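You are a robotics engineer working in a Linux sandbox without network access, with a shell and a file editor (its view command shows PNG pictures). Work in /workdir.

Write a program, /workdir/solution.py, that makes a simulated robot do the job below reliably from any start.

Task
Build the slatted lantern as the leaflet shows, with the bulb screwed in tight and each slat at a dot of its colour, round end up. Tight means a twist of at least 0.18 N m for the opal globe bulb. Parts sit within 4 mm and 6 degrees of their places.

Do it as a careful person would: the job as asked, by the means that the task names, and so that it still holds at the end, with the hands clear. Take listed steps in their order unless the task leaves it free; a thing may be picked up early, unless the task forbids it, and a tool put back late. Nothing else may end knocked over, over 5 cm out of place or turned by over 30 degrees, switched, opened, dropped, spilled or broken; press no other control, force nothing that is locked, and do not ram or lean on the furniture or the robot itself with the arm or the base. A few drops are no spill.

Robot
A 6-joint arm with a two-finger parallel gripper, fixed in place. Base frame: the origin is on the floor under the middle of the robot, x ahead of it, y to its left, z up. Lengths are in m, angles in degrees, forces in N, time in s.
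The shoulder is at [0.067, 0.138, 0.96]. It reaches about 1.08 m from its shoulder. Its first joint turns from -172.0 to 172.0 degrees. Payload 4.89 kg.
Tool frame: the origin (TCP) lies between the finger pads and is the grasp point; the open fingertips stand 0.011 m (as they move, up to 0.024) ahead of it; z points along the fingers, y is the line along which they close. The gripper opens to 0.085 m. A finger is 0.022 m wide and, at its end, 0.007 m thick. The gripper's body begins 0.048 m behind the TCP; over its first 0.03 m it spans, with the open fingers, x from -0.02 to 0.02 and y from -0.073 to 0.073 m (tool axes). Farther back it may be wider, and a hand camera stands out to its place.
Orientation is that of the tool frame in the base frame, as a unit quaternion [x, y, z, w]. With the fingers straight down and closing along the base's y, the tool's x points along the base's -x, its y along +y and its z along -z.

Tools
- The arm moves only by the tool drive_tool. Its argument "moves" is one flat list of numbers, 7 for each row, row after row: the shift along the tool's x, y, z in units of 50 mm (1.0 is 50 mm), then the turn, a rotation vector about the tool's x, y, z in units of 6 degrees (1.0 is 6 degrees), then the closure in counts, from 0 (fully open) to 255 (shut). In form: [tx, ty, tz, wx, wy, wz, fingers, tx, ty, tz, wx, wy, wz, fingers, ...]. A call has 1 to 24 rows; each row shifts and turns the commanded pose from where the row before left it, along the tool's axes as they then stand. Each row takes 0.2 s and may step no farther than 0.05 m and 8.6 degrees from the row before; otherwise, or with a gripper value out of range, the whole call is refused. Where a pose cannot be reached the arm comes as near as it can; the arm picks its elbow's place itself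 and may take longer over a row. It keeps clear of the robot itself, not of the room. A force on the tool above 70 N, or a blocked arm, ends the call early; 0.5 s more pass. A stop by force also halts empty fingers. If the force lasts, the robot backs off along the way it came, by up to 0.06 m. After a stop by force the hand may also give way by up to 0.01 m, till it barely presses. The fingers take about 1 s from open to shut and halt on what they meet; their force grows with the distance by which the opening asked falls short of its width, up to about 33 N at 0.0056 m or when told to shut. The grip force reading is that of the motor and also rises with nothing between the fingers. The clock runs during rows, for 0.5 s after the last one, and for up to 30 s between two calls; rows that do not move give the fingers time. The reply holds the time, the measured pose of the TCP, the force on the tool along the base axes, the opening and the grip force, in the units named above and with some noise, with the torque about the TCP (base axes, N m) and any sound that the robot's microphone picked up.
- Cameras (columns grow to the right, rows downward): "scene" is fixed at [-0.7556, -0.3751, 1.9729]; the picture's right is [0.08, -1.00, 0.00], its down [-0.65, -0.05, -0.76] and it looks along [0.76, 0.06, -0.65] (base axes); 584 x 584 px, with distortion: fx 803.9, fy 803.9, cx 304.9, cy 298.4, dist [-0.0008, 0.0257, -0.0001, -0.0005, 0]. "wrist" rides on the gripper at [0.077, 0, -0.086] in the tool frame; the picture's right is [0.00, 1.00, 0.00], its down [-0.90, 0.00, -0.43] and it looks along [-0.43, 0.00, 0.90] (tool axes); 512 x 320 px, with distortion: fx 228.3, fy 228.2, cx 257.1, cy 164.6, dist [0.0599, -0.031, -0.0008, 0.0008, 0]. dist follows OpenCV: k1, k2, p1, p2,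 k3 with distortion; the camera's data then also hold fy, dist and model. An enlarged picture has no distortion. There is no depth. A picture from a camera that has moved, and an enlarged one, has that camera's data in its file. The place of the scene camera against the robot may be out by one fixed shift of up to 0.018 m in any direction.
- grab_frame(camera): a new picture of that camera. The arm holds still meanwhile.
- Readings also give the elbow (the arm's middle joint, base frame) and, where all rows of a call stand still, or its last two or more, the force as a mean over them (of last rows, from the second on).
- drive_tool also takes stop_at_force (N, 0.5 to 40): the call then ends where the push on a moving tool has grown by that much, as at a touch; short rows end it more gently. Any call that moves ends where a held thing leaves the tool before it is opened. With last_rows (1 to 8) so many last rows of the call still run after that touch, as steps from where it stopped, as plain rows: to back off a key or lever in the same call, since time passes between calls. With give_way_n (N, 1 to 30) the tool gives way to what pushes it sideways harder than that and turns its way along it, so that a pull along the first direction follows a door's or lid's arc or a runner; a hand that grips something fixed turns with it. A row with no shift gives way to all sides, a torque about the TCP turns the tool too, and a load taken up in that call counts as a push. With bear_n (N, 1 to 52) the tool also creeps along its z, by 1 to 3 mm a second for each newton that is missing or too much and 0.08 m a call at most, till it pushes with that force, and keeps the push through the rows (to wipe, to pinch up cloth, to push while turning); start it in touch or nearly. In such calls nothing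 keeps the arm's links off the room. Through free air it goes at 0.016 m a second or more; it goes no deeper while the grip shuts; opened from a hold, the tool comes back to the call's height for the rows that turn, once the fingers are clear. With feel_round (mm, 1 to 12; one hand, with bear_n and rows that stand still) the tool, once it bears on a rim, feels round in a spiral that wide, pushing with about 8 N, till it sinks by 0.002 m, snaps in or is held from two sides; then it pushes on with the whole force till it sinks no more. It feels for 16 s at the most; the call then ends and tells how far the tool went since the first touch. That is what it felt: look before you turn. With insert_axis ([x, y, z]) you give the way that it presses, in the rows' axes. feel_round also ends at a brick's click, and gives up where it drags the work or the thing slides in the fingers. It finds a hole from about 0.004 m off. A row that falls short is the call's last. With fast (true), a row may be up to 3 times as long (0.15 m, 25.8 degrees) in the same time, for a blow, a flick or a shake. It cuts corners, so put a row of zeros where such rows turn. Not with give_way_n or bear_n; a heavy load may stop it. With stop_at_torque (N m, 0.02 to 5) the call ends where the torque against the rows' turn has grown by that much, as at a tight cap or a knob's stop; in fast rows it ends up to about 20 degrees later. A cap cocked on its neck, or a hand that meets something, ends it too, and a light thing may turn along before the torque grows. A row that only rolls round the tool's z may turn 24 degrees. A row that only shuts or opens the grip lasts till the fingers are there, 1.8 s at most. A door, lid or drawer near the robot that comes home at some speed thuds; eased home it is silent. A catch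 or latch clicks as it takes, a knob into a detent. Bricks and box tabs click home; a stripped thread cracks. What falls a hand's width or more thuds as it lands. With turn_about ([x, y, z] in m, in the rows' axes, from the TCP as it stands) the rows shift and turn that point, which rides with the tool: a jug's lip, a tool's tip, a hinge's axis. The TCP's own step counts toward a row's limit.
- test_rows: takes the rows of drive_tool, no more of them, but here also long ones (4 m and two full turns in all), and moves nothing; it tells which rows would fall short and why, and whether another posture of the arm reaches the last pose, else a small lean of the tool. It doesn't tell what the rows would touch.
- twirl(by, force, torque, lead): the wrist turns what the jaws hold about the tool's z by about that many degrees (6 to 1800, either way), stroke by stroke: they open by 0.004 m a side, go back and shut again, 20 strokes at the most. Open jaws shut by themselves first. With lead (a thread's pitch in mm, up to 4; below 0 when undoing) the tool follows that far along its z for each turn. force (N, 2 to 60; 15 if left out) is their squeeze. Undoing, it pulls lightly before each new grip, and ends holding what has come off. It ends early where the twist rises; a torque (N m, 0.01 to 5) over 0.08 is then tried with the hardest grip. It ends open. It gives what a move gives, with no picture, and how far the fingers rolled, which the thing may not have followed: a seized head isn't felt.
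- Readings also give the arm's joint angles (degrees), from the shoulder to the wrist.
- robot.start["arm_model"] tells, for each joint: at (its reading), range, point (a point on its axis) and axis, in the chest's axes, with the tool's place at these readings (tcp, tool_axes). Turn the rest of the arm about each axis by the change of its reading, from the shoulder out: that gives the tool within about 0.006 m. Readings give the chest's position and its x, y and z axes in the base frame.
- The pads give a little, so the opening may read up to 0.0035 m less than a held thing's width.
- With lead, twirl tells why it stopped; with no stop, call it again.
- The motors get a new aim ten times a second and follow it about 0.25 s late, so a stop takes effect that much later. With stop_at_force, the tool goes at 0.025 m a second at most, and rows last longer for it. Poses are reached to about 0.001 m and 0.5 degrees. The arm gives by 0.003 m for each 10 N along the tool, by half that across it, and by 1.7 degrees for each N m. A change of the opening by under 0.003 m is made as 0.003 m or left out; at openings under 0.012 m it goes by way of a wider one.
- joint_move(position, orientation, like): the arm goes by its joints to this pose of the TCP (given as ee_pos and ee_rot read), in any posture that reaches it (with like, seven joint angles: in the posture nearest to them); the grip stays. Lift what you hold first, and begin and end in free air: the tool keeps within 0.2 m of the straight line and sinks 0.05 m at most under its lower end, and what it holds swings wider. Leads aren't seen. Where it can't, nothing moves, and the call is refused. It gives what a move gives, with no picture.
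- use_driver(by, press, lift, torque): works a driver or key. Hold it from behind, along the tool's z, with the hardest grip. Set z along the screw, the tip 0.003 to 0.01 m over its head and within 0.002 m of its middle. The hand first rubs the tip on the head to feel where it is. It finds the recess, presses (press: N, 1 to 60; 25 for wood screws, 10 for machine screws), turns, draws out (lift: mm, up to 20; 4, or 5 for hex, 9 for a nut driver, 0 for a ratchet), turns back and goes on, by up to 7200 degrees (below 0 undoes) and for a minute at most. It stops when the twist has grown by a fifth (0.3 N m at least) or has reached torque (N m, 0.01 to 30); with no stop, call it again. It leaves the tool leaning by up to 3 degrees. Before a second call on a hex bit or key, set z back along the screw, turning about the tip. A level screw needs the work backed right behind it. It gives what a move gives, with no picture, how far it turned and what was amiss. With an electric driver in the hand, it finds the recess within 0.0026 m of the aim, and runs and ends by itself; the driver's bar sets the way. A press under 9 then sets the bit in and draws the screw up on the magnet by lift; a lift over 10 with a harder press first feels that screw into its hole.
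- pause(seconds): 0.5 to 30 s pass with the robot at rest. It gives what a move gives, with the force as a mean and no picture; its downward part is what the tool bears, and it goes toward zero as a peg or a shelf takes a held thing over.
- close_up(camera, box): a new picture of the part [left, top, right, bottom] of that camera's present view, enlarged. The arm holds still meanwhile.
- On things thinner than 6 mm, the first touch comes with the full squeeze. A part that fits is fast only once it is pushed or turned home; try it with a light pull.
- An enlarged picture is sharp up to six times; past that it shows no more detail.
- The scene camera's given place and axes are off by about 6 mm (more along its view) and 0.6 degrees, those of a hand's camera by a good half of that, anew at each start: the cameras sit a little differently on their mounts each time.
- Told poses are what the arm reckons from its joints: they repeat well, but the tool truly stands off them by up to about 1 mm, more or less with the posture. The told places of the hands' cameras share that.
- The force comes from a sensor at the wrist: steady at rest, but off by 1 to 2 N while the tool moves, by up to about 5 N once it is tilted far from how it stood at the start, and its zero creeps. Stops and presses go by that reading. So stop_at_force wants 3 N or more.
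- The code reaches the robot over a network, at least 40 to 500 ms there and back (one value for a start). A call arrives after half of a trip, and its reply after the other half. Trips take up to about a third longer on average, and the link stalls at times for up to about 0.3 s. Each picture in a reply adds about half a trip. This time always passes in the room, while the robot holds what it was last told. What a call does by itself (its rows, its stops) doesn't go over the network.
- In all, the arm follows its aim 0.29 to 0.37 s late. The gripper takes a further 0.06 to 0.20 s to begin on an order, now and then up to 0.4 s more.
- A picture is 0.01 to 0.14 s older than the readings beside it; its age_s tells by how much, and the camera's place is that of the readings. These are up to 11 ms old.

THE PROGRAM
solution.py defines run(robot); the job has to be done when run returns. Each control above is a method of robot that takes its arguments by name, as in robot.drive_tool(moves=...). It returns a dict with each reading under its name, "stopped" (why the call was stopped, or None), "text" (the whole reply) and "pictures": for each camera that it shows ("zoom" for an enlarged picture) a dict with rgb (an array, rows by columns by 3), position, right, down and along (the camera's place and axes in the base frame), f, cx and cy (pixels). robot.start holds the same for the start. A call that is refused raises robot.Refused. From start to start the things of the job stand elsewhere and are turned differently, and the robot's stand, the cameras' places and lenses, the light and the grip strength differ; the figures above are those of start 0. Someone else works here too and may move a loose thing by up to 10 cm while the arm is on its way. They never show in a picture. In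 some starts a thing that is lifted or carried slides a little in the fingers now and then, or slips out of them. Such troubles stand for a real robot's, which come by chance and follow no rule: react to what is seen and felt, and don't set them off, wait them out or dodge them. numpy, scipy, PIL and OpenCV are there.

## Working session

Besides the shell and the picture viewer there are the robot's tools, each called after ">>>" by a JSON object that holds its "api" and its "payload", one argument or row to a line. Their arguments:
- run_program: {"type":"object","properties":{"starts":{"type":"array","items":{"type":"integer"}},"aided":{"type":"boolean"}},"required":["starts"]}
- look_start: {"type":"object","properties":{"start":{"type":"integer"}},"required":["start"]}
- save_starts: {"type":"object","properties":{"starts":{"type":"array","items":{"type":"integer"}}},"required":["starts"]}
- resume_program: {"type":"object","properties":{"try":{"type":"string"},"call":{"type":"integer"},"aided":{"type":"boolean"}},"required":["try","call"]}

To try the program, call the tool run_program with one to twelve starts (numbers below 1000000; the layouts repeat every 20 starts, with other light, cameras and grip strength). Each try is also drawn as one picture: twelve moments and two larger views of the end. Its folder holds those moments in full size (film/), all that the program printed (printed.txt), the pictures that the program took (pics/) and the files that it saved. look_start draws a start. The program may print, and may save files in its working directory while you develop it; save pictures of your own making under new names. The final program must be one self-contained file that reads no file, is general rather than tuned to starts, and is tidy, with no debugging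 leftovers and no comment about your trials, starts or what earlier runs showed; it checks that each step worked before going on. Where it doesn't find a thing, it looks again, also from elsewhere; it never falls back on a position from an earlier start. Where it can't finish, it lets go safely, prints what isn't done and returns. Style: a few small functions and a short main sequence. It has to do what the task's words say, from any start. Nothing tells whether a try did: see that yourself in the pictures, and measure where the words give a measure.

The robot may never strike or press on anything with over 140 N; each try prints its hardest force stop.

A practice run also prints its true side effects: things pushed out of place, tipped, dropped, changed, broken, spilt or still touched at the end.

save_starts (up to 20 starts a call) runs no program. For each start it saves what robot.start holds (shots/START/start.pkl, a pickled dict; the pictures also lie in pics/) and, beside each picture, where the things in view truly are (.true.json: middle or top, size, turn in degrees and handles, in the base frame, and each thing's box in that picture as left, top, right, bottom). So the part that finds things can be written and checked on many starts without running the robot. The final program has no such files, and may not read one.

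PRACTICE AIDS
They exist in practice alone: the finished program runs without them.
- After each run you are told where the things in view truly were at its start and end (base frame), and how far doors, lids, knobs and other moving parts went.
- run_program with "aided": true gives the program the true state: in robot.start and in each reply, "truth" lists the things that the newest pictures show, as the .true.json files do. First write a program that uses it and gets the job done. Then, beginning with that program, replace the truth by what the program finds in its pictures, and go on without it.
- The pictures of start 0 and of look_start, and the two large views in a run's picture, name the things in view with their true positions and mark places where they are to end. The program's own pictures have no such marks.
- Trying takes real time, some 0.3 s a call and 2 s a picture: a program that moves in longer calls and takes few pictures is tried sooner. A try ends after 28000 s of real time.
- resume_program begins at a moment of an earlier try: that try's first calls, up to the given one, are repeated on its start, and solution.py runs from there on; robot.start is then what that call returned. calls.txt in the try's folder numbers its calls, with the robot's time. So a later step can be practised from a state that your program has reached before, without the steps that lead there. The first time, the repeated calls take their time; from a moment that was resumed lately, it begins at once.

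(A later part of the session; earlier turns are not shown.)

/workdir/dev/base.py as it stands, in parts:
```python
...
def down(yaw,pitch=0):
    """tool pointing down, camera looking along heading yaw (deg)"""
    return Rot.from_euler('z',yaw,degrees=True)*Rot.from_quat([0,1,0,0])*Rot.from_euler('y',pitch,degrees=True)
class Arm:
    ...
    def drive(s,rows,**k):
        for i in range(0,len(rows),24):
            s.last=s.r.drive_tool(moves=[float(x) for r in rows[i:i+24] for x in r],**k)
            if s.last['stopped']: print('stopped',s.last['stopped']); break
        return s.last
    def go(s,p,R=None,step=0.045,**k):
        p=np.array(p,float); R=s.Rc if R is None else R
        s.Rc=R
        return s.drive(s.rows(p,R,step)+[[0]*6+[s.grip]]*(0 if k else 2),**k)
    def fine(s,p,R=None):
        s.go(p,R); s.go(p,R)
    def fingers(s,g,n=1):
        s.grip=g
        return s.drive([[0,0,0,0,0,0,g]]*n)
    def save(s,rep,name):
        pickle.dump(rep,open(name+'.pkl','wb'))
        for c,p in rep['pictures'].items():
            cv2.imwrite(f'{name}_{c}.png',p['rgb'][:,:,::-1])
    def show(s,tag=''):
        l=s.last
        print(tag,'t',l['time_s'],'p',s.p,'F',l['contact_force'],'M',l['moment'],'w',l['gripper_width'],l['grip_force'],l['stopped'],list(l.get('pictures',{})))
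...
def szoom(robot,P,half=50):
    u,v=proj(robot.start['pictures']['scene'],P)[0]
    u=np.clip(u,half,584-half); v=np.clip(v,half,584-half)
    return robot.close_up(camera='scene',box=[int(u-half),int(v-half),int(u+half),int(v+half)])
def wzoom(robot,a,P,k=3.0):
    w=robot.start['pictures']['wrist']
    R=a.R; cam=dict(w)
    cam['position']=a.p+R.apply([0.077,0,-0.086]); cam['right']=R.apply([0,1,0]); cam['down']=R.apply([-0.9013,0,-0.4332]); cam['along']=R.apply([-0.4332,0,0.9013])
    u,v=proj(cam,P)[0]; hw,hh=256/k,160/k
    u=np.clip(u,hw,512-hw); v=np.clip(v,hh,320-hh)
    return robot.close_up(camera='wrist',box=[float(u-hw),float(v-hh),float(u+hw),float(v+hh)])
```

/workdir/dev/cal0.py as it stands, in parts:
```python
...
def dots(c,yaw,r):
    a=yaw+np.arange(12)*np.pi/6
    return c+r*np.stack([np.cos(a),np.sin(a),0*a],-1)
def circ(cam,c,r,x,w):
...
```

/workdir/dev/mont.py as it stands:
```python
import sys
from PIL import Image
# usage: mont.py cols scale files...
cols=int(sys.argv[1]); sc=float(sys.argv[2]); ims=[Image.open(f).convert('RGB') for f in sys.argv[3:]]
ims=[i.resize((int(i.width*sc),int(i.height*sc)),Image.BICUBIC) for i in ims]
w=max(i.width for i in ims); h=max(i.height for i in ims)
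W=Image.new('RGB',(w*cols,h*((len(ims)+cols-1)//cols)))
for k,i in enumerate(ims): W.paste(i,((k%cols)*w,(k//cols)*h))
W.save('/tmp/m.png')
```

View /tmp/m.png

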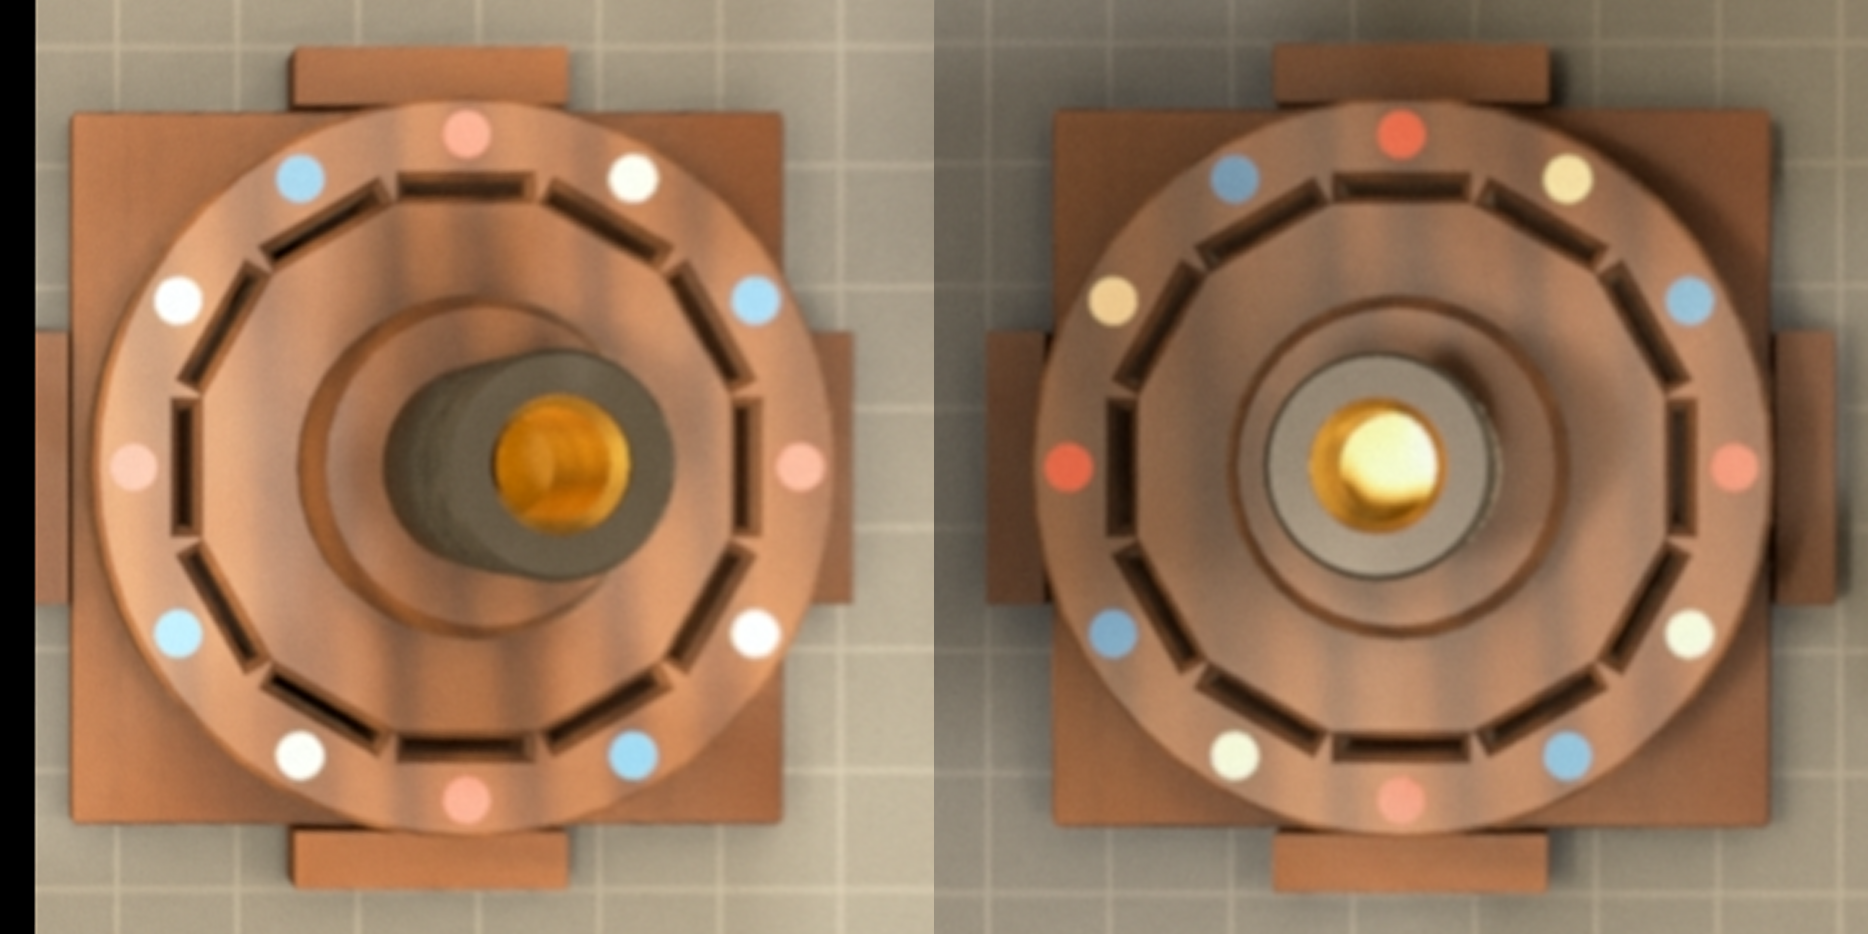

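```bash
cd /workdir; cat dev/base.py > solution.py; cat >> solution.py <<'E'
def run(robot):
    a=Arm(robot)
    F=np.array([0.48364,-0.37083,0]); c=F-0.025*U
    P=lambda u,v,z: c+U*u+V*v+[0,0,z]
    Z=lambda z:np.array([0,0,z])
    def tr(n,p=None):
        r=robot.grab_frame(camera='wrist')
        print('   true',[(x['centre'],x['yaw'],x['tilt']) for x in r['truth'] if n in x['name'] and (p is None or np.linalg.norm((x['centre']-p)[:2])<0.015)])
    a.go(P(-0.065,-0.3105,1.0),down(-45)); a.fine(P(-0.065,-0.3105,0.9)); a.go(P(-0.065,-0.3105,0.85),step=0.02)
    for g in (80,90,100):
        a.fingers(g); a.show(g)
    a.go(P(-0.065,-0.3105,1.03),step=0.03); a.go(F+Z(1.03)); a.fine(F+Z(0.90)); tr('tube')
    a.save(robot.grab_frame(camera='wrist'),'tube0')
    a.go(F+Z(0.87),step=0.003,stop_at_force=4); a.show('tube'); tr('tube'); a.fingers(0); a.go(F+Z(1.03)); tr('tube')
    sl={'red':[(40,172),(-40,-130),(-40,130),(40,-172)],'plain':[(-40,-172),(-40,-214),(40,-214),(-40,172)],'blue':[(40,130),(40,214),(40,-130),(-40,214)]}
    a.fingers(215)
    for col,off in (('red',0),('plain',-30),('blue',30)):
        for k,(u,v) in enumerate(sl[col]):
            u/=1000;v/=1000
            a.go(P(u,v,1.0),down(-45)); a.fingers(215); a.fine(P(u,v,0.94)); a.go(P(u,v,0.918),step=0.01); a.fingers(255); 
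            a.go(P(u,v,0.95),step=0.01); a.go(P(u,v,1.11))
            ang=-45+off+90*k; yaw=(ang+90+45+90)%180-90-45
            S=F+0.042*np.array([np.cos(np.radians(ang)),np.sin(np.radians(ang)),0])
            a.go(S+Z(1.11),down(yaw)); a.go(S+Z(0.96)); a.fine(S+Z(0.950))
            if k==0: a.save(wzoom(robot,a,S+Z(0.787),6),f'{col}_pre')
            a.go(S+Z(0.915),step=0.003,stop_at_force=4); a.show(f'{col}{k}'); 
            if k==0: a.save(szoom(robot,S+Z(0.92),45),f'{col}_in')
            a.fingers(230); a.go(S+Z(0.96),step=0.01); tr('slat',S); a.go(S+Z(1.0))
    a.go(F+Z(1.05),down(-45)); a.save(wzoom(robot,a,F+Z(0.9),2),'all')
    a.go(P(0.08,-0.304,1.05)); a.fingers(130); a.fine(P(0.08,-0.304,0.85)); a.go(P(0.08,-0.304,0.807),step=0.02); a.fingers(255)
    a.go(P(0.08,-0.304,1.02),step=0.02); a.go(F+Z(1.02)); a.fine(F+Z(0.98))
    a.go(F+Z(0.93),step=0.003,stop_at_force=5); a.show('lid'); tr('lid'); a.fingers(130); a.go(F+Z(1.05));tr('lid')
    a.save(szoom(robot,F+Z(0.86),70),'end')
E
```

```text
(no output)
```

>>> {"api": "run_program", "payload": {
  "starts": [4],
  "aided": true
}}

```text
start 4: the program ran to its end; ended at 417 s after 247 calls; force stops 0; side effects: none; picture: runs/008_start4/film.png
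truly, at the start (base frame, m): diffuser tube middle [0.201, -0.526, 0.809], turned -135.0 degrees; red slat middle [0.616, -0.259, 0.834], turned -45.0 degrees; plain slat middle [0.316, -0.446, 0.834], turned -45.0 degrees; blue slat middle [0.586, -0.289, 0.834], turned -45.0 degrees; red slat middle [0.346, -0.416, 0.834], turned -45.0 degrees; plain slat middle [0.287, -0.476, 0.834], turned -45.0 degrees; blue slat middle [0.646, -0.23, 0.834], turned -45.0 degrees; red slat middle [0.53, -0.232, 0.834], turned -45.0 degrees; plain slat middle [0.343, -0.532, 0.834], turned -45.0 degrees; blue slat middle [0.403, -0.473, 0.834], turned -45.0 degrees; red slat middle [0.373, -0.502, 0.834], turned -45.0 degrees; plain slat middle [0.56, -0.203, 0.834], turned -45.0 degrees; blue slat middle [0.589, -0.173, 0.834], turned -45.0 degrees; lantern lid middle [0.308, -0.624, 0.782], turned -135.0 degrees; opal globe bulb middle [0.678, -0.134, 0.791], turned -135.0 degrees; lantern foot middle [0.484, -0.371, 0.791], turned -135.0 degrees
truly, at the end (base frame, m): diffuser tube middle [0.484, -0.37, 0.835], turned -135.0 degrees; red slat middle [0.593, -0.455, 0.76], turned -117.0 degrees; plain slat middle [0.495, -0.411, 0.84], turned 15.0 degrees; blue slat middle [0.612, -0.401, 0.762], turned -105.0 degrees; red slat middle [0.513, -0.34, 0.84], turned -45.0 degrees; red slat middle [0.454, -0.341, 0.84], turned -135.0 degrees; plain slat middle [0.473, -0.329, 0.84], turned 15.0 degrees; blue slat middle [0.443, -0.359, 0.84], turned -105.0 degrees; red slat middle [0.454, -0.4, 0.84], turned -45.0 degrees; plain slat middle [0.443, -0.381, 0.84], turned -75.0 degrees; blue slat middle [0.473, -0.411, 0.84], turned -15.0 degrees; lantern lid middle [0.484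, -0.371, 0.924], turned -135.0 degrees; opal globe bulb middle [0.678, -0.134, 0.791], turned -135.0 degrees; lantern foot middle [0.484, -0.37, 0.791], turned -135.0 degrees; grey craft board middle [0.477, -0.363, 0.76], turned -135.0 degrees; slatted lantern leaflet middle [0.709, -0.615, 0.873], turned -143.0 degrees
0.07, -0.15, -0.01] w 0.002 31.6 stopped in row 11: the force on the tool changed by as much as was asked; the commanded pose now lies on the row's line, as far along as the tool got []
   true [([0.444, -0.381, 0.84], -75.0, 0)]
stopped stopped in row 4: the force on the tool changed by as much as was asked; the commanded pose now lies on the row's line, as far along as the tool got
blue0 t 290.7 p [ 0.5242 -0.3816  0.9437] F [-1.2, -0.3, 0.2] M [0.07, -0.16, -0.01] w 0.002 31.5 stopped in row 4: the force on the tool changed by as much as was asked; the commanded pose now lies on the row's line, as far along as the tool got []
   true []
stopped stopped in row 5: the force on the tool changed by as much as was asked; the commanded pose now lies on the row's line, as far along as the tool got
blue1 t 319.6 p [ 0.4938 -0.3305  0.9425] F [-0.7, 0.2, 0.9] M [0.05, -0.02, -0.01] w 0.002 31.7 stopped in row 5: the force on the tool changed by as much as was asked; the commanded pose now lies on the row's line, as far along as the tool got []
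   true [([0.494, -0.33, 0.84], -14.0, 1)]
stopped stopped in row 11: the force on the tool changed by as much as was asked; the commanded pose now lies on the row's line, as far along as the tool got
blue2 t 349.6 p [ 0.4433 -0.3597  0.9238] F [-0.3, -0.7, 0.8] M [0.02, -0.1, 0.0] w 0.002 31.1 stopped in row 11: the force on the tool changed by as much as was asked; the commanded pose now lies on the row's line, as far along as the tool got []
   true [([0.443, -0.359, 0.84], -105.0, 0)]
stopped stopped in row 11: the force on the tool changed by as much as was asked; the commanded pose now lies on the row's line, as far along as the tool got
blue3 t 380.2 p [ 0.4732 -0.4114  0.9238] F [-0.5, -0.5, 0.5] M [0.03, -0.07, -0.02] w 0.002 31.7 stopped in row 11: the force on the tool changed by as much as was asked; the commanded pose now lies on the row's line, as far along as the tool got []
   true [([0.473, -0.41, 0.84], -15.0, 0)]
stopped stopped in row 14: the force on the tool changed by as much as was asked; the commanded pose now lies on the row's line, as far along as the tool got
lid t 412.4 p [ 0.484  -0.3712  0.9485] F [-0.6, -0.9, 0.6] M [0.18, -0.11, -0.02] w 0.0235 37.4 stopped in row 14: the force on the tool changed by as much as was asked; the commanded pose now lies on the row's line, as far along as the tool got []
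   true [([0.484, -0.371, 0.924], -135.0, 0)]
   true [([0.484, -0.371, 0.924], -135.0, 0)]
```

```bash
cd /workdir/runs/008*; grep -v '^stopped' printed.txt | cut -c1-130;  python3 /workdir/dev/mont.py 3 0.9 *_pre_zoom.png *_in_zoom.png tube0_wrist.png all_zoom.png end_zoom.png
```

```text
80 t 10.7 p [ 0.2001 -0.5263  0.8504] F [0.1, -1.2, -0.1] M [0.18, 0.03, 0.0] w 0.0585 0.1 None []
90 t 12.4 p [ 0.2    -0.5263  0.8505] F [0.1, -1.4, 0.1] M [0.19, 0.03, 0.0] w 0.0563 3.5 None []
100 t 13.7 p [ 0.2    -0.5264  0.8506] F [-0.1, -1.1, 0.2] M [0.16, 0.0, 0.0] w 0.0563 17.3 None []
   true [([0.484, -0.371, 0.858], -135.0, 0)]
tube t 25.5 p [ 0.4836 -0.3709  0.8763] F [-1.0, -0.3, 0.1] M [0.07, -0.16, -0.02] w 0.0563 17.2 stopped in row 10: the force on t
   true [([0.484, -0.371, 0.835], -135.0, 0)]
   true [([0.484, -0.371, 0.835], -135.0, 0)]
red0 t 56.1 p [ 0.5134 -0.4006  0.9446] F [0.0, -1.0, 1.0] M [0.15, -0.01, -0.01] w 0.002 31.5 stopped in row 4: the force on the 
   true []
red1 t 85.8 p [ 0.5134 -0.3413  0.9414] F [-1.0, -1.1, -0.4] M [0.22, -0.15, -0.01] w 0.002 31.5 stopped in row 5: the force on th
   true [([0.513, -0.341, 0.84], -45.0, 0)]
red2 t 114.4 p [ 0.4543 -0.3418  0.946 ] F [-0.8, -0.7, 1.3] M [0.11, -0.11, -0.02] w 0.002 31.6 stopped in row 4: the force on th
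   true [([0.454, -0.341, 0.84], -135.0, 0)]
red3 t 144.6 p [ 0.454  -0.4008  0.9239] F [-0.4, 0.1, 1.0] M [0.02, -0.08, -0.01] w 0.002 31.2 stopped in row 11: the force on th
   true [([0.454, -0.401, 0.84], -45.0, 0)]
plain0 t 173.8 p [ 0.4947 -0.4115  0.9426] F [-0.2, -1.0, -0.5] M [0.12, 0.0, -0.02] w 0.002 32.1 stopped in row 5: the force on t
   true [([0.496, -0.411, 0.84], 16.0, 0)]
plain1 t 202.8 p [ 0.5245 -0.3602  0.9457] F [-1.1, -1.0, 1.0] M [0.14, -0.17, -0.02] w 0.002 31.3 stopped in row 4: the force on 
   true [([0.525, -0.36, 0.84], -75.0, 0)]
plain2 t 231.9 p [ 0.4728 -0.3314  0.9423] F [-0.1, -0.6, -0.1] M [0.15, 0.01, -0.02] w 0.002 31.6 stopped in row 5: the force on 
   true [([0.473, -0.33, 0.84], 15.0, 0)]
plain3 t 261.6 p [ 0.4436 -0.382   0.9239] F [-1.2, -0.4, 1.2] M [0.07, -0.15, -0.01] w 0.002 31.6 stopped in row 11: the force on
   true [([0.444, -0.381, 0.84], -75.0, 0)]
blue0 t 290.7 p [ 0.5242 -0.3816  0.9437] F [-1.2, -0.3, 0.2] M [0.07, -0.16, -0.01] w 0.002 31.5 stopped in row 4: the force on t
   true []
blue1 t 319.6 p [ 0.4938 -0.3305  0.9425] F [-0.7, 0.2, 0.9] M [0.05, -0.02, -0.01] w 0.002 31.7 stopped in row 5: the force on th
   true [([0.494, -0.33, 0.84], -14.0, 1)]
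blue2 t 349.6 p [ 0.4433 -0.3597  0.9238] F [-0.3, -0.7, 0.8] M [0.02, -0.1, 0.0] w 0.002 31.1 stopped in row 11: the force on the
   true [([0.443, -0.359, 0.84], -105.0, 0)]
blue3 t 380.2 p [ 0.4732 -0.4114  0.9238] F [-0.5, -0.5, 0.5] M [0.03, -0.07, -0.02] w 0.002 31.7 stopped in row 11: the force on 
   true [([0.473, -0.41, 0.84], -15.0, 0)]
lid t 412.4 p [ 0.484  -0.3712  0.9485] F [-0.6, -0.9, 0.6] M [0.18, -0.11, -0.02] w 0.0235 37.4 stopped in row 14: the force on t
   true [([0.484, -0.371, 0.924], -135.0, 0)]
   true [([0.484, -0.371, 0.924], -135.0, 0)]
```

View /tmp/m.png

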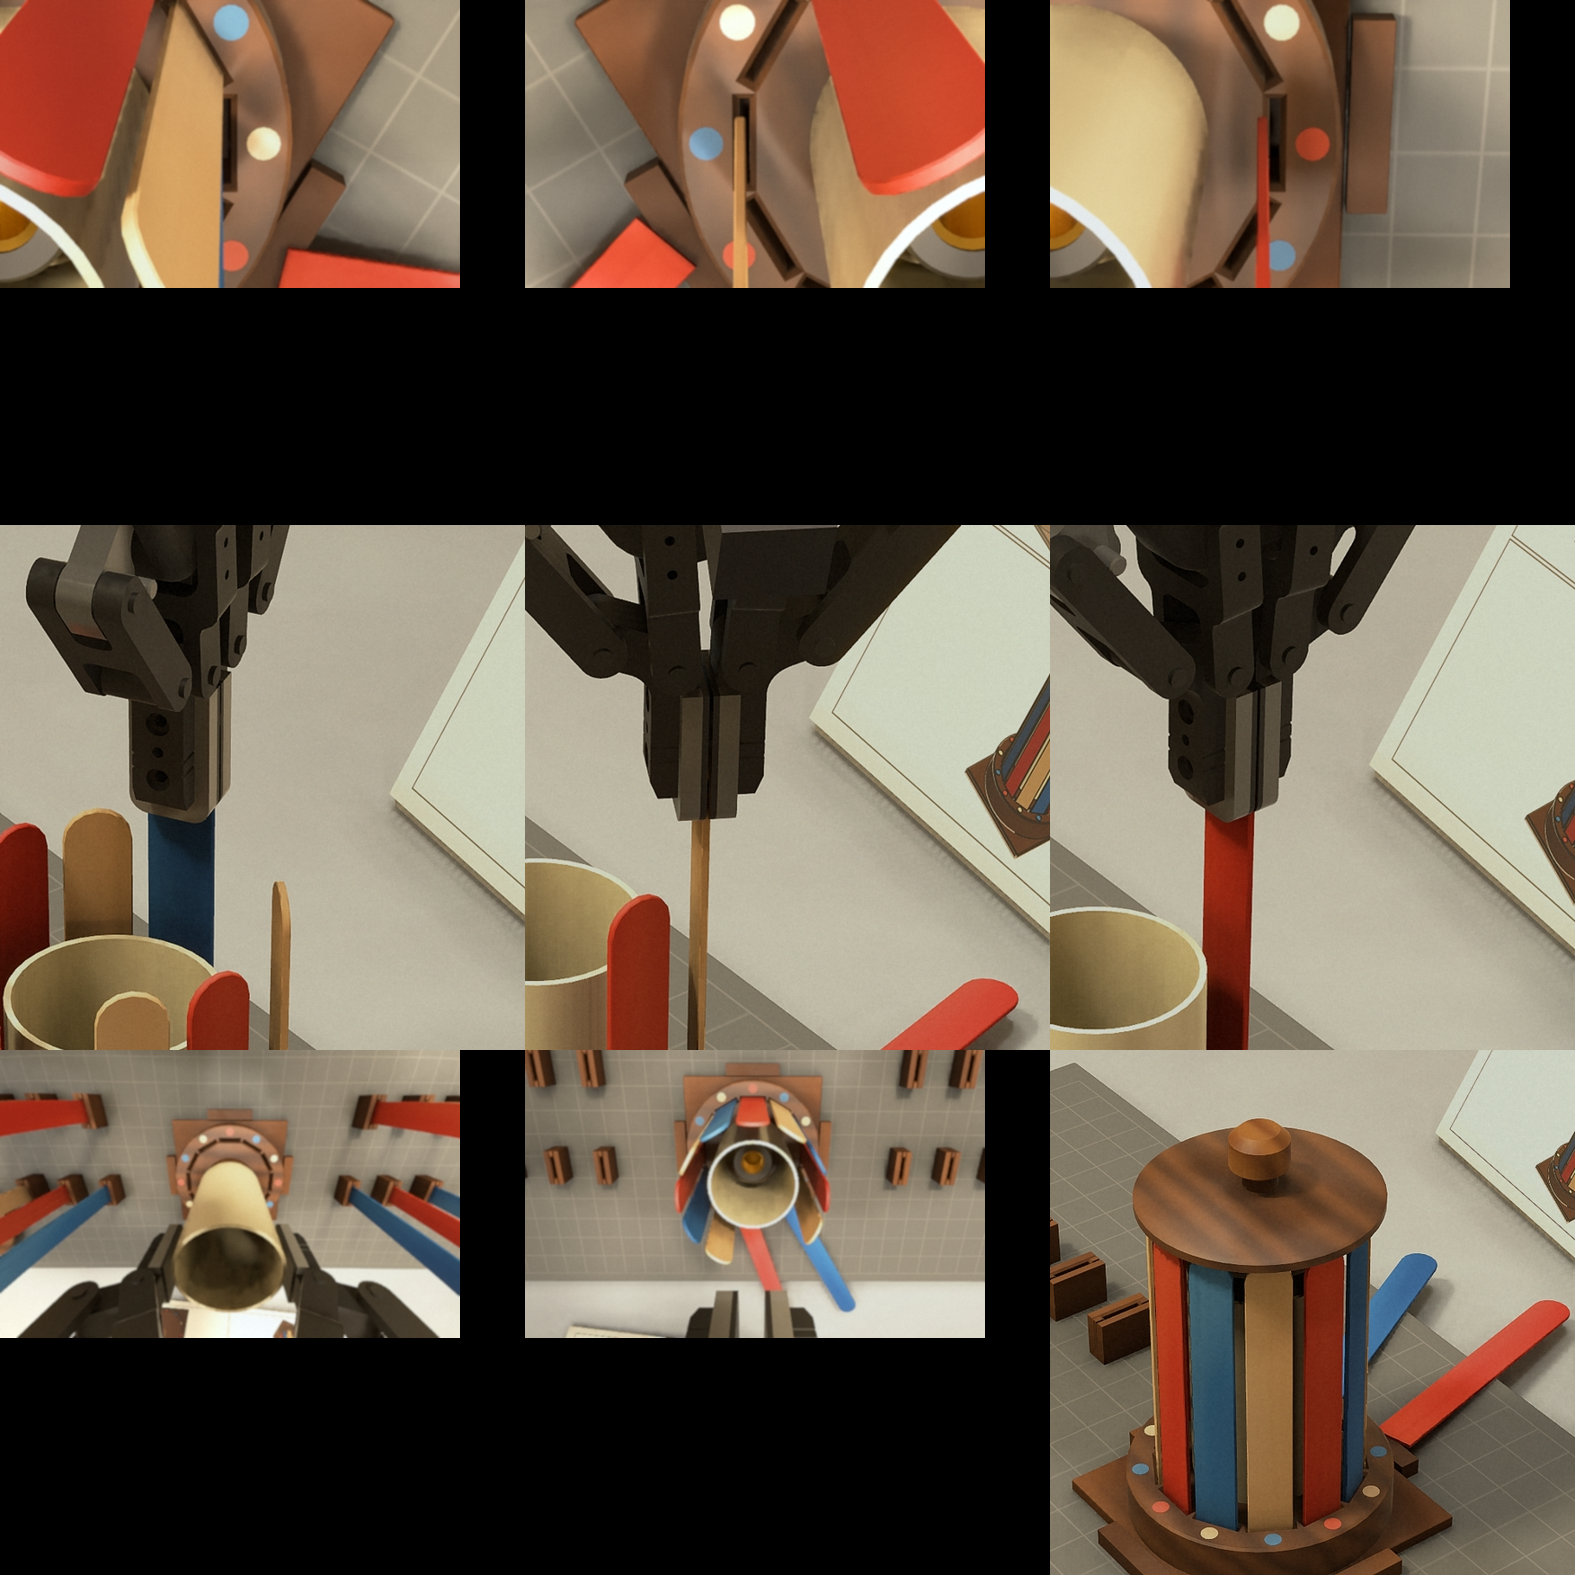

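```bash
cd /workdir; cat dev/base.py > solution.py; cat >> solution.py <<'E'
def tool(cam):
    A=np.array([cam['right'],cam['down'],cam['along']]).T
    t=np.radians(25.65); M=np.array([[0,1,0],[-np.cos(t),0,-np.sin(t)],[-np.sin(t),0,np.cos(t)]]).T
    R=Rot.from_matrix(A@M.T)
    return cam['position']-R.apply([0.077,0,-0.086]),R
def run(robot):
    a=Arm(robot)
    F=np.array([0.48364,-0.37083,0]); c=F-0.025*U
    P=lambda u,v,z: c+U*u+V*v+[0,0,z]
    Z=lambda z:np.array([0,0,z])
    def err(tag,p,R,name=None,pt=None,k=2.6):
        r=wzoom(robot,a,F+Z(0.787) if pt is None else pt,k); q,Q=tool(r['pictures']['zoom'])
        print(tag,np.round(R.inv().apply(q-p)*1e3,2),np.round((R.inv()*Q).as_rotvec(degrees=True),3),'ee',np.round(R.inv().apply(a.p-p)*1e3,2),np.round((R.inv()*a.R).as_rotvec(degrees=True),2))
        if name: a.save(r,name)
    a.go(F+Z(1.05),down(-45)); p=F+Z(0.95); R=down(-45)
    a.go(p,R); err('go',p,R,'t0'); a.drive([[0]*7]*3); err('wait',p,R,'t1'); a.drive([[0]*7]*10); err('wait',p,R,'t2')
    for i in range(3): a.go(p,R); err('fix',p,R,f't{3+i}')
    n=6
    for ax,st in ((1,0.006),(1,-0.006),(3,0.025),(3,-0.025)):
        for i in range(3):
            row=[0]*7; row[ax]=st
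            a.drive([row]+[[0]*7]*2); err(f'step{ax} {st}',p,R,f't{n}'); n+=1
    a.go(F+Z(1.0))
    for k,dy in enumerate((0,0.002,-0.002)):
        u,v=-0.04,0.13+0.042*k
        a.go(P(u,v,1.0),down(-45)); a.fingers(215); a.fine(P(u,v+dy,0.94)); a.go(P(u,v+dy,0.918),step=0.01); a.fingers(255); a.show('grip'); err('gripped',P(u,v+dy,0.918),R)
        a.go(P(u,v,0.95),step=0.01); a.drive([[0]*6+[255]]*3); err('lifted',P(u,v,0.95),R,f'l{k}',a.p+a.R.apply([0.009,0,0.159]),6)
        a.go(P(u,v,1.1)); a.go(P(-0.09,0,1.1)); a.drive([[0]*6+[255]]*3); err('moved',P(-0.09,0,1.1),R,f'm{k}',a.p+a.R.apply([0.009,0,0.159]),6)
        a.save(wzoom(robot,a,a.p+a.R.apply([0.009,0,0.05]),2),f'n{k}')
        a.go(P(u,v,1.1)); a.fine(P(u,v,0.945)); a.go(P(u,v,0.917),step=0.003,stop_at_force=4); a.show(); a.fingers(215); a.go(P(u,v,1.0))
E
```

```text
(no output)
```

>>> {"api": "run_program", "payload": {
  "starts": [4]
}}

```text
start 4: the program ran to its end; ended at 127 s after 101 calls; force stops 0; side effects: none; picture: runs/009_start4/film.png
truly, at the start (base frame, m): diffuser tube middle [0.201, -0.526, 0.809], turned -135.0 degrees; red slat middle [0.616, -0.259, 0.834], turned -45.0 degrees; plain slat middle [0.316, -0.446, 0.834], turned -45.0 degrees; blue slat middle [0.586, -0.289, 0.834], turned -45.0 degrees; red slat middle [0.346, -0.416, 0.834], turned -45.0 degrees; plain slat middle [0.287, -0.476, 0.834], turned -45.0 degrees; blue slat middle [0.646, -0.23, 0.834], turned -45.0 degrees; red slat middle [0.53, -0.232, 0.834], turned -45.0 degrees; plain slat middle [0.343, -0.532, 0.834], turned -45.0 degrees; blue slat middle [0.403, -0.473, 0.834], turned -45.0 degrees; red slat middle [0.373, -0.502, 0.834], turned -45.0 degrees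; plain slat middle [0.56, -0.203, 0.834], turned -45.0 degrees; blue slat middle [0.589, -0.173, 0.834], turned -45.0 degrees; lantern lid middle [0.308, -0.624, 0.782], turned -135.0 degrees; opal globe bulb middle [0.678, -0.134, 0.791], turned -135.0 degrees; lantern foot middle [0.484, -0.371, 0.791], turned -135.0 degrees
truly, at the end (base frame, m): diffuser tube middle [0.201, -0.526, 0.809], turned -135.0 degrees; red slat middle [0.616, -0.26, 0.834], turned -45.0 degrees; plain slat middle [0.316, -0.446, 0.834], turned -45.0 degrees; blue slat middle [0.586, -0.289, 0.834], turned -45.0 degrees; red slat middle [0.346, -0.417, 0.834], turned -45.0 degrees; plain slat middle [0.286, -0.476, 0.834], turned -45.0 degrees; blue slat middle [0.646, -0.23, 0.834], turned -45.0 degrees; red slat middle [0.495, -0.255, 0.775], turned -54.0 degrees; plain slat middle [0.343, -0.532, 0.834], turned -45.0 degrees; blue slat middle [0.402, -0.473, 0.834], turned -45.0 degrees; red slat middle [0.373, -0.503, 0.834], turned -45.0 degrees; plain slat middle [0.558, -0.204, 0.834], turned -45.0 degrees; blue slat middle [0.589, -0.173, 0.834], turned -45.0 degrees; lantern lid middle [0.308, -0.624, 0.782], turned -135.0 degrees; opal globe bulb middle [0.678, -0.134, 0.791], turned -135.0 degrees; lantern foot middle [0.484, -0.371, 0.791], turned -135.0 degrees
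0.33 -1.24] [0.215 0.573 0.051] ee [-0.16 -0.08 -0.4 ] [0.33 0.49 0.03]
grip t 48.4 p [ 0.5295 -0.2331  0.9187] F [-0.5, -0.1, 0.1] M [0.06, -0.09, 0.0] w 0.002 31.6 None []
gripped [ 0.8   0.06 -1.43] [-0.229  0.128 -0.448] ee [-0.04 -0.18 -0.7 ] [-0.26 -0.02 -0.33]
lifted [ 0.7   0.21 -0.17] [0.212 0.393 0.046] ee [0.1 0.1 0.7] [0.24 0.27 0.03]
moved [ 0.86  0.47 -0.07] [-0.164 -0.202 -0.018] ee [0.1  0.63 0.8 ] [-0.13 -0.32  0.03]
stopped stopped in row 4: the force on the tool changed by as much as was asked; the commanded pose now lies on the row's line, as far along as the tool got
 t 65.7 p [ 0.5292 -0.2326  0.9403] F [-0.3, -0.3, 0.0] M [0.06, -0.03, -0.01] w 0.002 31.3 stopped in row 4: the force on the tool changed by as much as was asked; the commanded pose now lies on the row's line, as far along as the tool got []
grip t 77.7 p [ 0.5593 -0.2028  0.9187] F [-3.2, -4.8, 2.5] M [-0.42, 0.45, -0.01] w 0.0084 37.7 None []
gripped [ 0.93 -1.84 -1.86] [ 1.53  -0.019  0.091] ee [ 0.32 -1.69 -0.7 ] [ 1.55 -0.15  0.07]
stopped stopped in row 5: the held thing left the tool; the commanded pose is now the measured one
lifted [0.42 1.2  0.71] [-1.227  0.395  0.085] ee [-0.18  1.23  1.5 ] [-1.25  0.27  0.18]
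moved [ 0.08  0.94 -1.1 ] [0.004 0.221 0.079] ee [-0.33  0.91 -0.4 ] [0.04 0.11 0.03]
stopped stopped in row 4: the force on the tool changed by as much as was asked; the commanded pose now lies on the row's line, as far along as the tool got
 t 94.5 p [ 0.5599 -0.2035  0.9396] F [-0.2, -0.8, 0.0] M [0.09, 0.05, -0.01] w 0.0036 37.4 stopped in row 4: the force on the tool changed by as much as was asked; the commanded pose now lies on the row's line, as far along as the tool got []
grip t 106.5 p [ 0.5882 -0.1747  0.9178] F [-0.3, 0.4, -0.3] M [0.13, -0.21, -0.03] w 0.002 31.3 None []
gripped [ 0.58  0.62 -0.61] [-0.172  0.219 -0.229] ee [-0.25  0.62  0.2 ] [-0.06  0.15 -0.23]
lifted [ 1.24 -0.54 -0.64] [-0.145  0.191  0.271] ee [ 0.46 -0.53  0.3 ] [-0.11  0.04  0.28]
moved [ 1.51  0.67 -1.1 ] [-0.011 -0.002  0.245] ee [ 0.87  0.84 -0.5 ] [-0.04 -0.11  0.28]
stopped stopped in row 5: the force on the tool changed by as much as was asked; the commanded pose now lies on the row's line, as far along as the tool got
 t 124.3 p [ 0.5895 -0.1737  0.938 ] F [-0.8, -0.6, 0.0] M [0.09, -0.09, -0.02] w 0.002 31.1 stopped in row 5: the force on the tool changed by as much as was asked; the commanded pose now lies on the row's line, as far along as the tool got []
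```

```bash
cd /workdir/runs/009*; head -19 printed.txt | cut -c1-130;  python3 /workdir/dev/mont.py 3 1 l?_zoom.png m?_zoom.png n?_zoom.png; cd /workdir; cat > /tmp/t.py <<'E'
import sys; sys.path.insert(0,'dev')
from cal0 import *
p=np.load('runs/007_start4/x.npy')
for i in range(18):
    cam=pickle.load(open(f'runs/009_start4/t{i}.pkl','rb'))['pictures']['zoom']
    D=dots(p[6:9],p[9],0.05)
    Q=np.array([circ(cam,q,0.0036,p[:6],0.002)[0] for q in D])
    print(i,((Q-D).mean(0)*1e3)[:2]@np.array([[1,1],[-1,1]])/2**.5)
E
python3 /tmp/t.py
```

```text
go [ 0.9   0.07 -1.29] [ 0.115 -0.143  0.024] ee [ 0.12  0.06 -0.4 ] [ 0.17 -0.19  0.03]
wait [ 0.92  0.08 -1.27] [ 0.11  -0.129  0.023] ee [ 0.19  0.13 -0.4 ] [ 0.06 -0.15  0.03]
wait [ 0.92  0.08 -1.28] [ 0.112 -0.131  0.024] ee [ 0.19  0.13 -0.4 ] [ 0.06 -0.15  0.03]
fix [ 0.84  0.04 -0.48] [ 0.093 -0.134  0.021] ee [0.12 0.06 0.7 ] [ 0.06 -0.15  0.03]
fix [ 0.29 -0.28 -1.17] [ 0.102 -0.128  0.034] ee [-0.09 -0.29 -0.3 ] [ 0.06 -0.15  0.03]
fix [ 0.36 -0.32 -1.13] [0.223 0.577 0.033] ee [-0.23 -0.29 -0.3 ] [0.33 0.49 0.03]
step1 0.006 [ 0.35 -0.32 -1.14] [0.224 0.57  0.034] ee [-0.23 -0.29 -0.4 ] [0.33 0.49 0.03]
step1 0.006 [ 0.41  1.17 -1.04] [0.213 0.566 0.04 ] ee [-0.02  1.05 -0.4 ] [0.22 0.53 0.03]
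step1 0.006 [ 0.42  1.17 -1.04] [0.212 0.571 0.042] ee [-0.02  1.05 -0.4 ] [0.22 0.53 0.03]
step1 -0.006 [ 0.42  1.17 -1.04] [0.212 0.571 0.042] ee [-0.02  1.05 -0.4 ] [0.33 0.49 0.03]
step1 -0.006 [ 0.42  1.18 -1.04] [0.209 0.571 0.042] ee [-0.02  1.05 -0.4 ] [0.33 0.49 0.03]
step1 -0.006 [ 0.36 -0.33 -1.23] [0.215 0.575 0.051] ee [-0.16 -0.08 -0.4 ] [0.33 0.49 0.03]
step3 0.025 [ 0.35 -0.33 -1.24] [0.215 0.573 0.051] ee [-0.16 -0.08 -0.4 ] [0.33 0.49 0.03]
step3 0.025 [ 0.35 -0.33 -1.24] [0.215 0.573 0.051] ee [-0.16 -0.08 -0.4 ] [0.33 0.49 0.03]
step3 0.025 [ 0.35 -0.33 -1.24] [0.215 0.573 0.051] ee [-0.16 -0.08 -0.4 ] [0.33 0.49 0.03]
step3 -0.025 [ 0.35 -0.33 -1.24] [0.215 0.573 0.051] ee [-0.16 -0.08 -0.4 ] [0.33 0.49 0.03]
step3 -0.025 [ 0.35 -0.33 -1.24] [0.215 0.573 0.051] ee [-0.16 -0.08 -0.4 ] [0.33 0.49 0.03]
step3 -0.025 [ 0.35 -0.33 -1.24] [0.215 0.573 0.051] ee [-0.16 -0.08 -0.4 ] [0.33 0.49 0.03]
grip t 48.4 p [ 0.5295 -0.2331  0.9187] F [-0.5, -0.1, 0.1] M [0.06, -0.09, 0.0] w 0.002 31.6 None []
0 [-0.024 -0.02 ]
1 [-0.029  0.028]
2 [-0.036  0.023]
3 [0.14  0.043]
4 [0.075 0.087]
5 [-0.142 -0.036]
6 [-0.137 -0.027]
7 [-0.026  0.139]
8 [-0.027  0.175]
9 [-0.028  0.103]
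10 [-0.02   0.105]
11 [-0.114  0.019]
12 [-0.111  0.004]
13 [-0.111  0.016]
14 [-0.101  0.02 ]
15 [-0.108  0.016]
16 [-0.111  0.02 ]
17 [-0.108  0.015]
```

View /tmp/m.png

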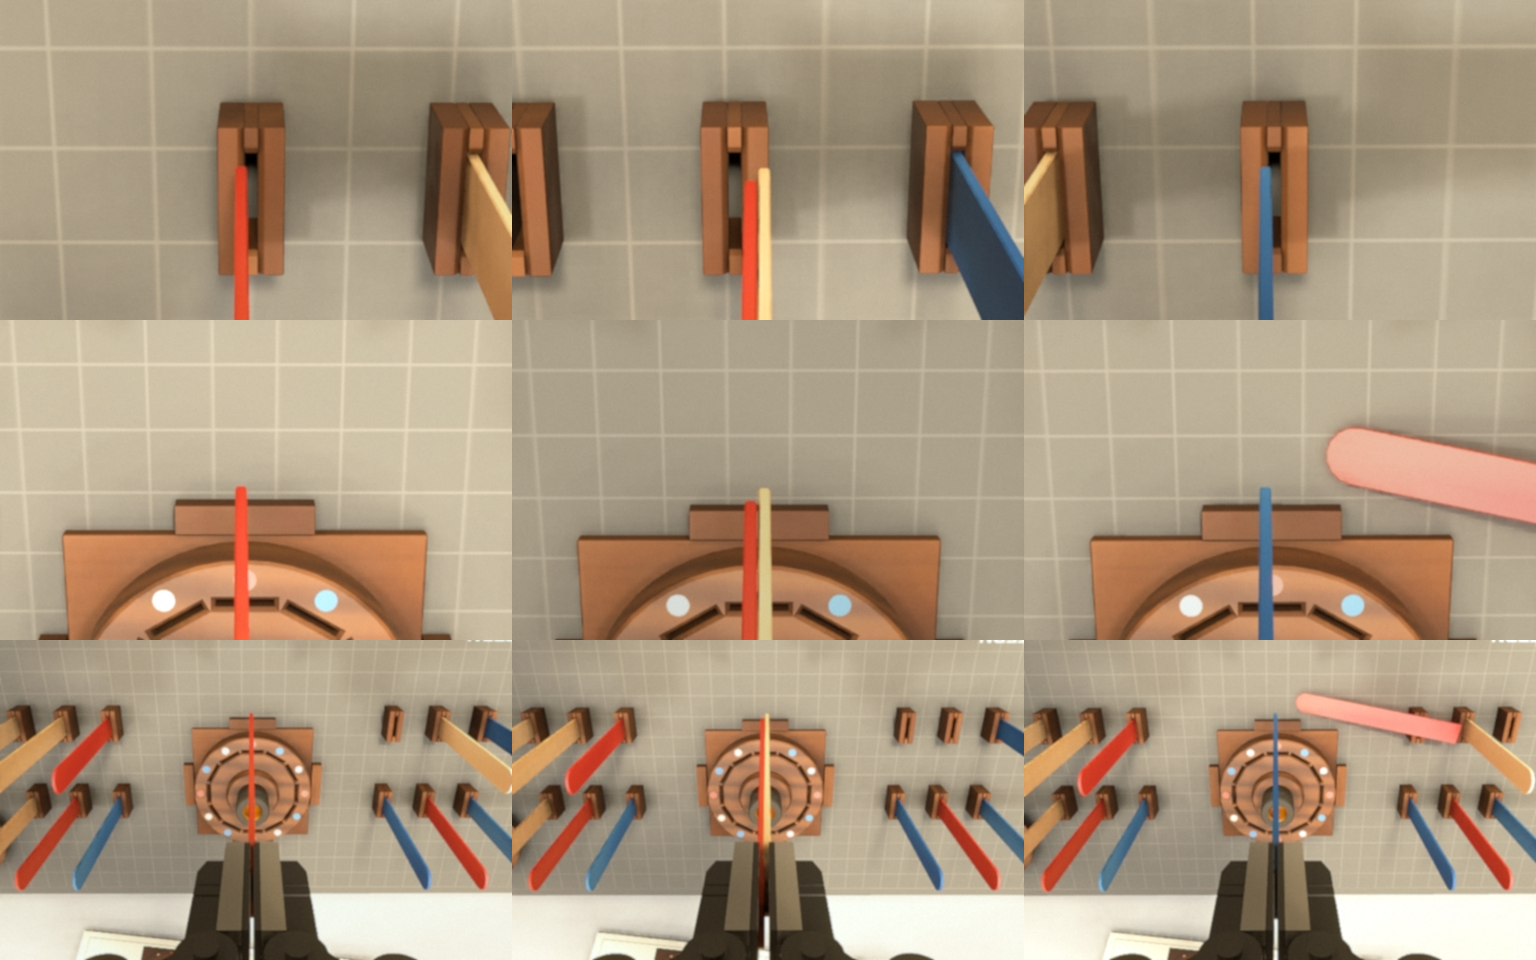

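```bash
cd /workdir; cat dev/base.py > solution.py; cat >> solution.py <<'E'
def camR(cam): return Rot.from_matrix(np.array([cam['right'],cam['down'],cam['along']]).T)
def run(robot):
    a=Arm(robot); rng=np.random.default_rng(0)
    w=robot.start['pictures']['wrist']; R0=a.R
    Mr=R0.inv()*camR(w); Mp=R0.inv().apply(w['position']-a.p); print(Mp,Mr.as_matrix())
    cmd=[a.p,a.R]
    def mv(p,R,n=None,still=2):
        p0,Q=cmd; rv=(Q.inv()*R).as_rotvec()
        rows=a.rows(p,R,p0=p0,R0=Q)
        if n: rows=[[*((Q*Rot.from_rotvec(rv*i/n)).inv().apply((p-p0)/n)/0.05),*(np.degrees(rv)/n/6),0] for i in range(n)]
        a.drive(rows+[[0]*7]*still); cmd[:]=p,R
    def err(tag):
        c=robot.grab_frame(camera='wrist')['pictures']['wrist']; Q=camR(c)*Mr.inv(); q=c['position']-Q.apply(Mp); p,R=cmd
        print(tag,np.round((q-p)*1e3,2),np.round((Q*R.inv()).as_rotvec(degrees=True),2))
    p=np.array([0.5,-0.37,1.05]); R=down(-45)
    mv(p,R); err('first')
    for d,t,n in ((0.03,7,1),(0.03,7,1),(0.03,7,1),(0.01,3,1),(0.01,3,1),(0.01,3,1),(0.004,2,1),(0.004,2,1),(0.004,2,1),(0.02,0,1),(0.02,0,1),(0.02,0,10),(0.02,0,10),(0.02,0,4),(0.02,0,4),(0,5,1),(0,5,1),(0,5,5),(0,5,5)):
        e=rng.normal(size=3); e/=np.linalg.norm(e); f=rng.normal(size=3); f/=np.linalg.norm(f)
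        mv(p+e*d,R*Rot.from_rotvec(f*t,degrees=True)); mv(p,R,n); err((d,t,n))
E
python3 - <<'E'
import pickle,numpy as np
from scipy.spatial.transform import Rotation as Rot
np.set_printoptions(precision=4,suppress=True,linewidth=200)
for i in range(20):
    s=pickle.load(open(f'/workdir/shots/{i}/start.pkl','rb')); w=s['pictures']['wrist']; R=Rot.from_quat(s['ee_rot'])
    print(i,R.inv().apply(w['position']-s['ee_pos']),R.inv().apply(w['along']),R.inv().apply(w['right']),w['f'],w['cx'],w['cy'],w['rgb'].shape,s['pictures']['scene']['rgb'].shape)
E
```

```text
0 [ 0.077  -0.0007 -0.0871] [-0.431   0.0003  0.9024] [0.0018 1.     0.0006] 228.3 257.1 164.6 (320, 512, 3) (584, 584, 3)
1 [ 0.077   0.0004 -0.0869] [-0.431   0.0005  0.9024] [ 0.0013  1.     -0.    ] 228.3 257.1 164.6 (320, 512, 3) (584, 584, 3)
2 [ 0.0768  0.0007 -0.087 ] [-0.4302  0.0012  0.9027] [ 0.0003  1.     -0.0011] 228.3 257.1 164.6 (320, 512, 3) (584, 584, 3)
3 [ 0.0776 -0.0007 -0.087 ] [-0.4299  0.0009  0.9029] [0.0022 1.     0.    ] 228.3 257.1 164.6 (320, 512, 3) (584, 584, 3)
4 [ 0.0774  0.0007 -0.0871] [-0.4309 -0.0008  0.9024] [-0.0005  1.      0.0006] 228.3 257.1 164.6 (320, 512, 3) (584, 584, 3)
5 [ 0.0767 -0.0007 -0.0869] [-0.4303 -0.001   0.9027] [-0.0007  1.      0.0008] 228.3 257.1 164.6 (320, 512, 3) (584, 584, 3)
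6 [ 0.0766  0.0007 -0.0871] [-0.4318 -0.0005  0.902 ] [-0.0006  1.      0.0002] 228.3 257.1 164.6 (320, 512, 3) (584, 584, 3)
7 [ 0.0772 -0.0011 -0.087 ] [-0.4306 -0.0009  0.9026] [0.0008 1.     0.0014] 228.3 257.1 164.6 (320, 512, 3) (584, 584, 3)
8 [ 0.0775  0.0005 -0.0871] [-0.4306 -0.0006  0.9025] [-0.0006  1.      0.0005] 228.3 257.1 164.6 (320, 512, 3) (584, 584, 3)
9 [ 0.0762  0.0002 -0.0868] [-0.4335  0.0016  0.9012] [-0.0006  1.     -0.0021] 228.3 257.1 164.6 (320, 512, 3) (584, 584, 3)
10 [ 0.0776  0.0009 -0.0872] [-0.431  -0.0019  0.9024] [-0.0033  1.      0.0005] 228.3 257.1 164.6 (320, 512, 3) (584, 584, 3)
11 [ 0.0761 -0.0005 -0.0868] [-0.4304  0.0002  0.9026] [-0.0006  1.     -0.0004] 228.3 257.1 164.6 (320, 512, 3) (584, 584, 3)
12 [ 0.0766 -0.0005 -0.0866] [-0.431  -0.0014  0.9023] [-0.0008  1.      0.0012] 228.3 257.1 164.6 (320, 512, 3) (584, 584, 3)
13 [ 0.0765  0.0005 -0.0873] [-0.4286 -0.0004  0.9035] [0.0013 1.     0.001 ] 228.3 257.1 164.6 (320, 512, 3) (584, 584, 3)
14 [ 0.0777 -0.0001 -0.0869] [-0.4302 -0.0005  0.9027] [-0.0001  1.      0.0006] 228.3 257.1 164.6 (320, 512, 3) (584, 584, 3)
15 [ 0.0772  0.0008 -0.0868] [-0.4303  0.0001  0.9026] [-0.0006  1.     -0.0004] 228.3 257.1 164.6 (320, 512, 3) (584, 584, 3)
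16 [ 0.0773  0.0004 -0.087 ] [-0.4307 -0.0006  0.9025] [0.0003 1.     0.0008] 228.3 257.1 164.6 (320, 512, 3) (584, 584, 3)
17 [ 0.0768 -0.0008 -0.0869] [-0.4314 -0.0008  0.9022] [0.     1.     0.0009] 228.3 257.1 164.6 (320, 512, 3) (584, 584, 3)
18 [ 0.0772  0.0006 -0.0867] [-0.4309 -0.0009  0.9024] [-0.0006  1.      0.0008] 228.3 257.1 164.6 (320, 512, 3) (584, 584, 3)
19 [ 0.0766  0.0006 -0.0873] [-0.4295  0.0001  0.903 ] [0.0007 1.     0.0001] 228.3 257.1 164.6 (320, 512, 3) (584, 584, 3)
```

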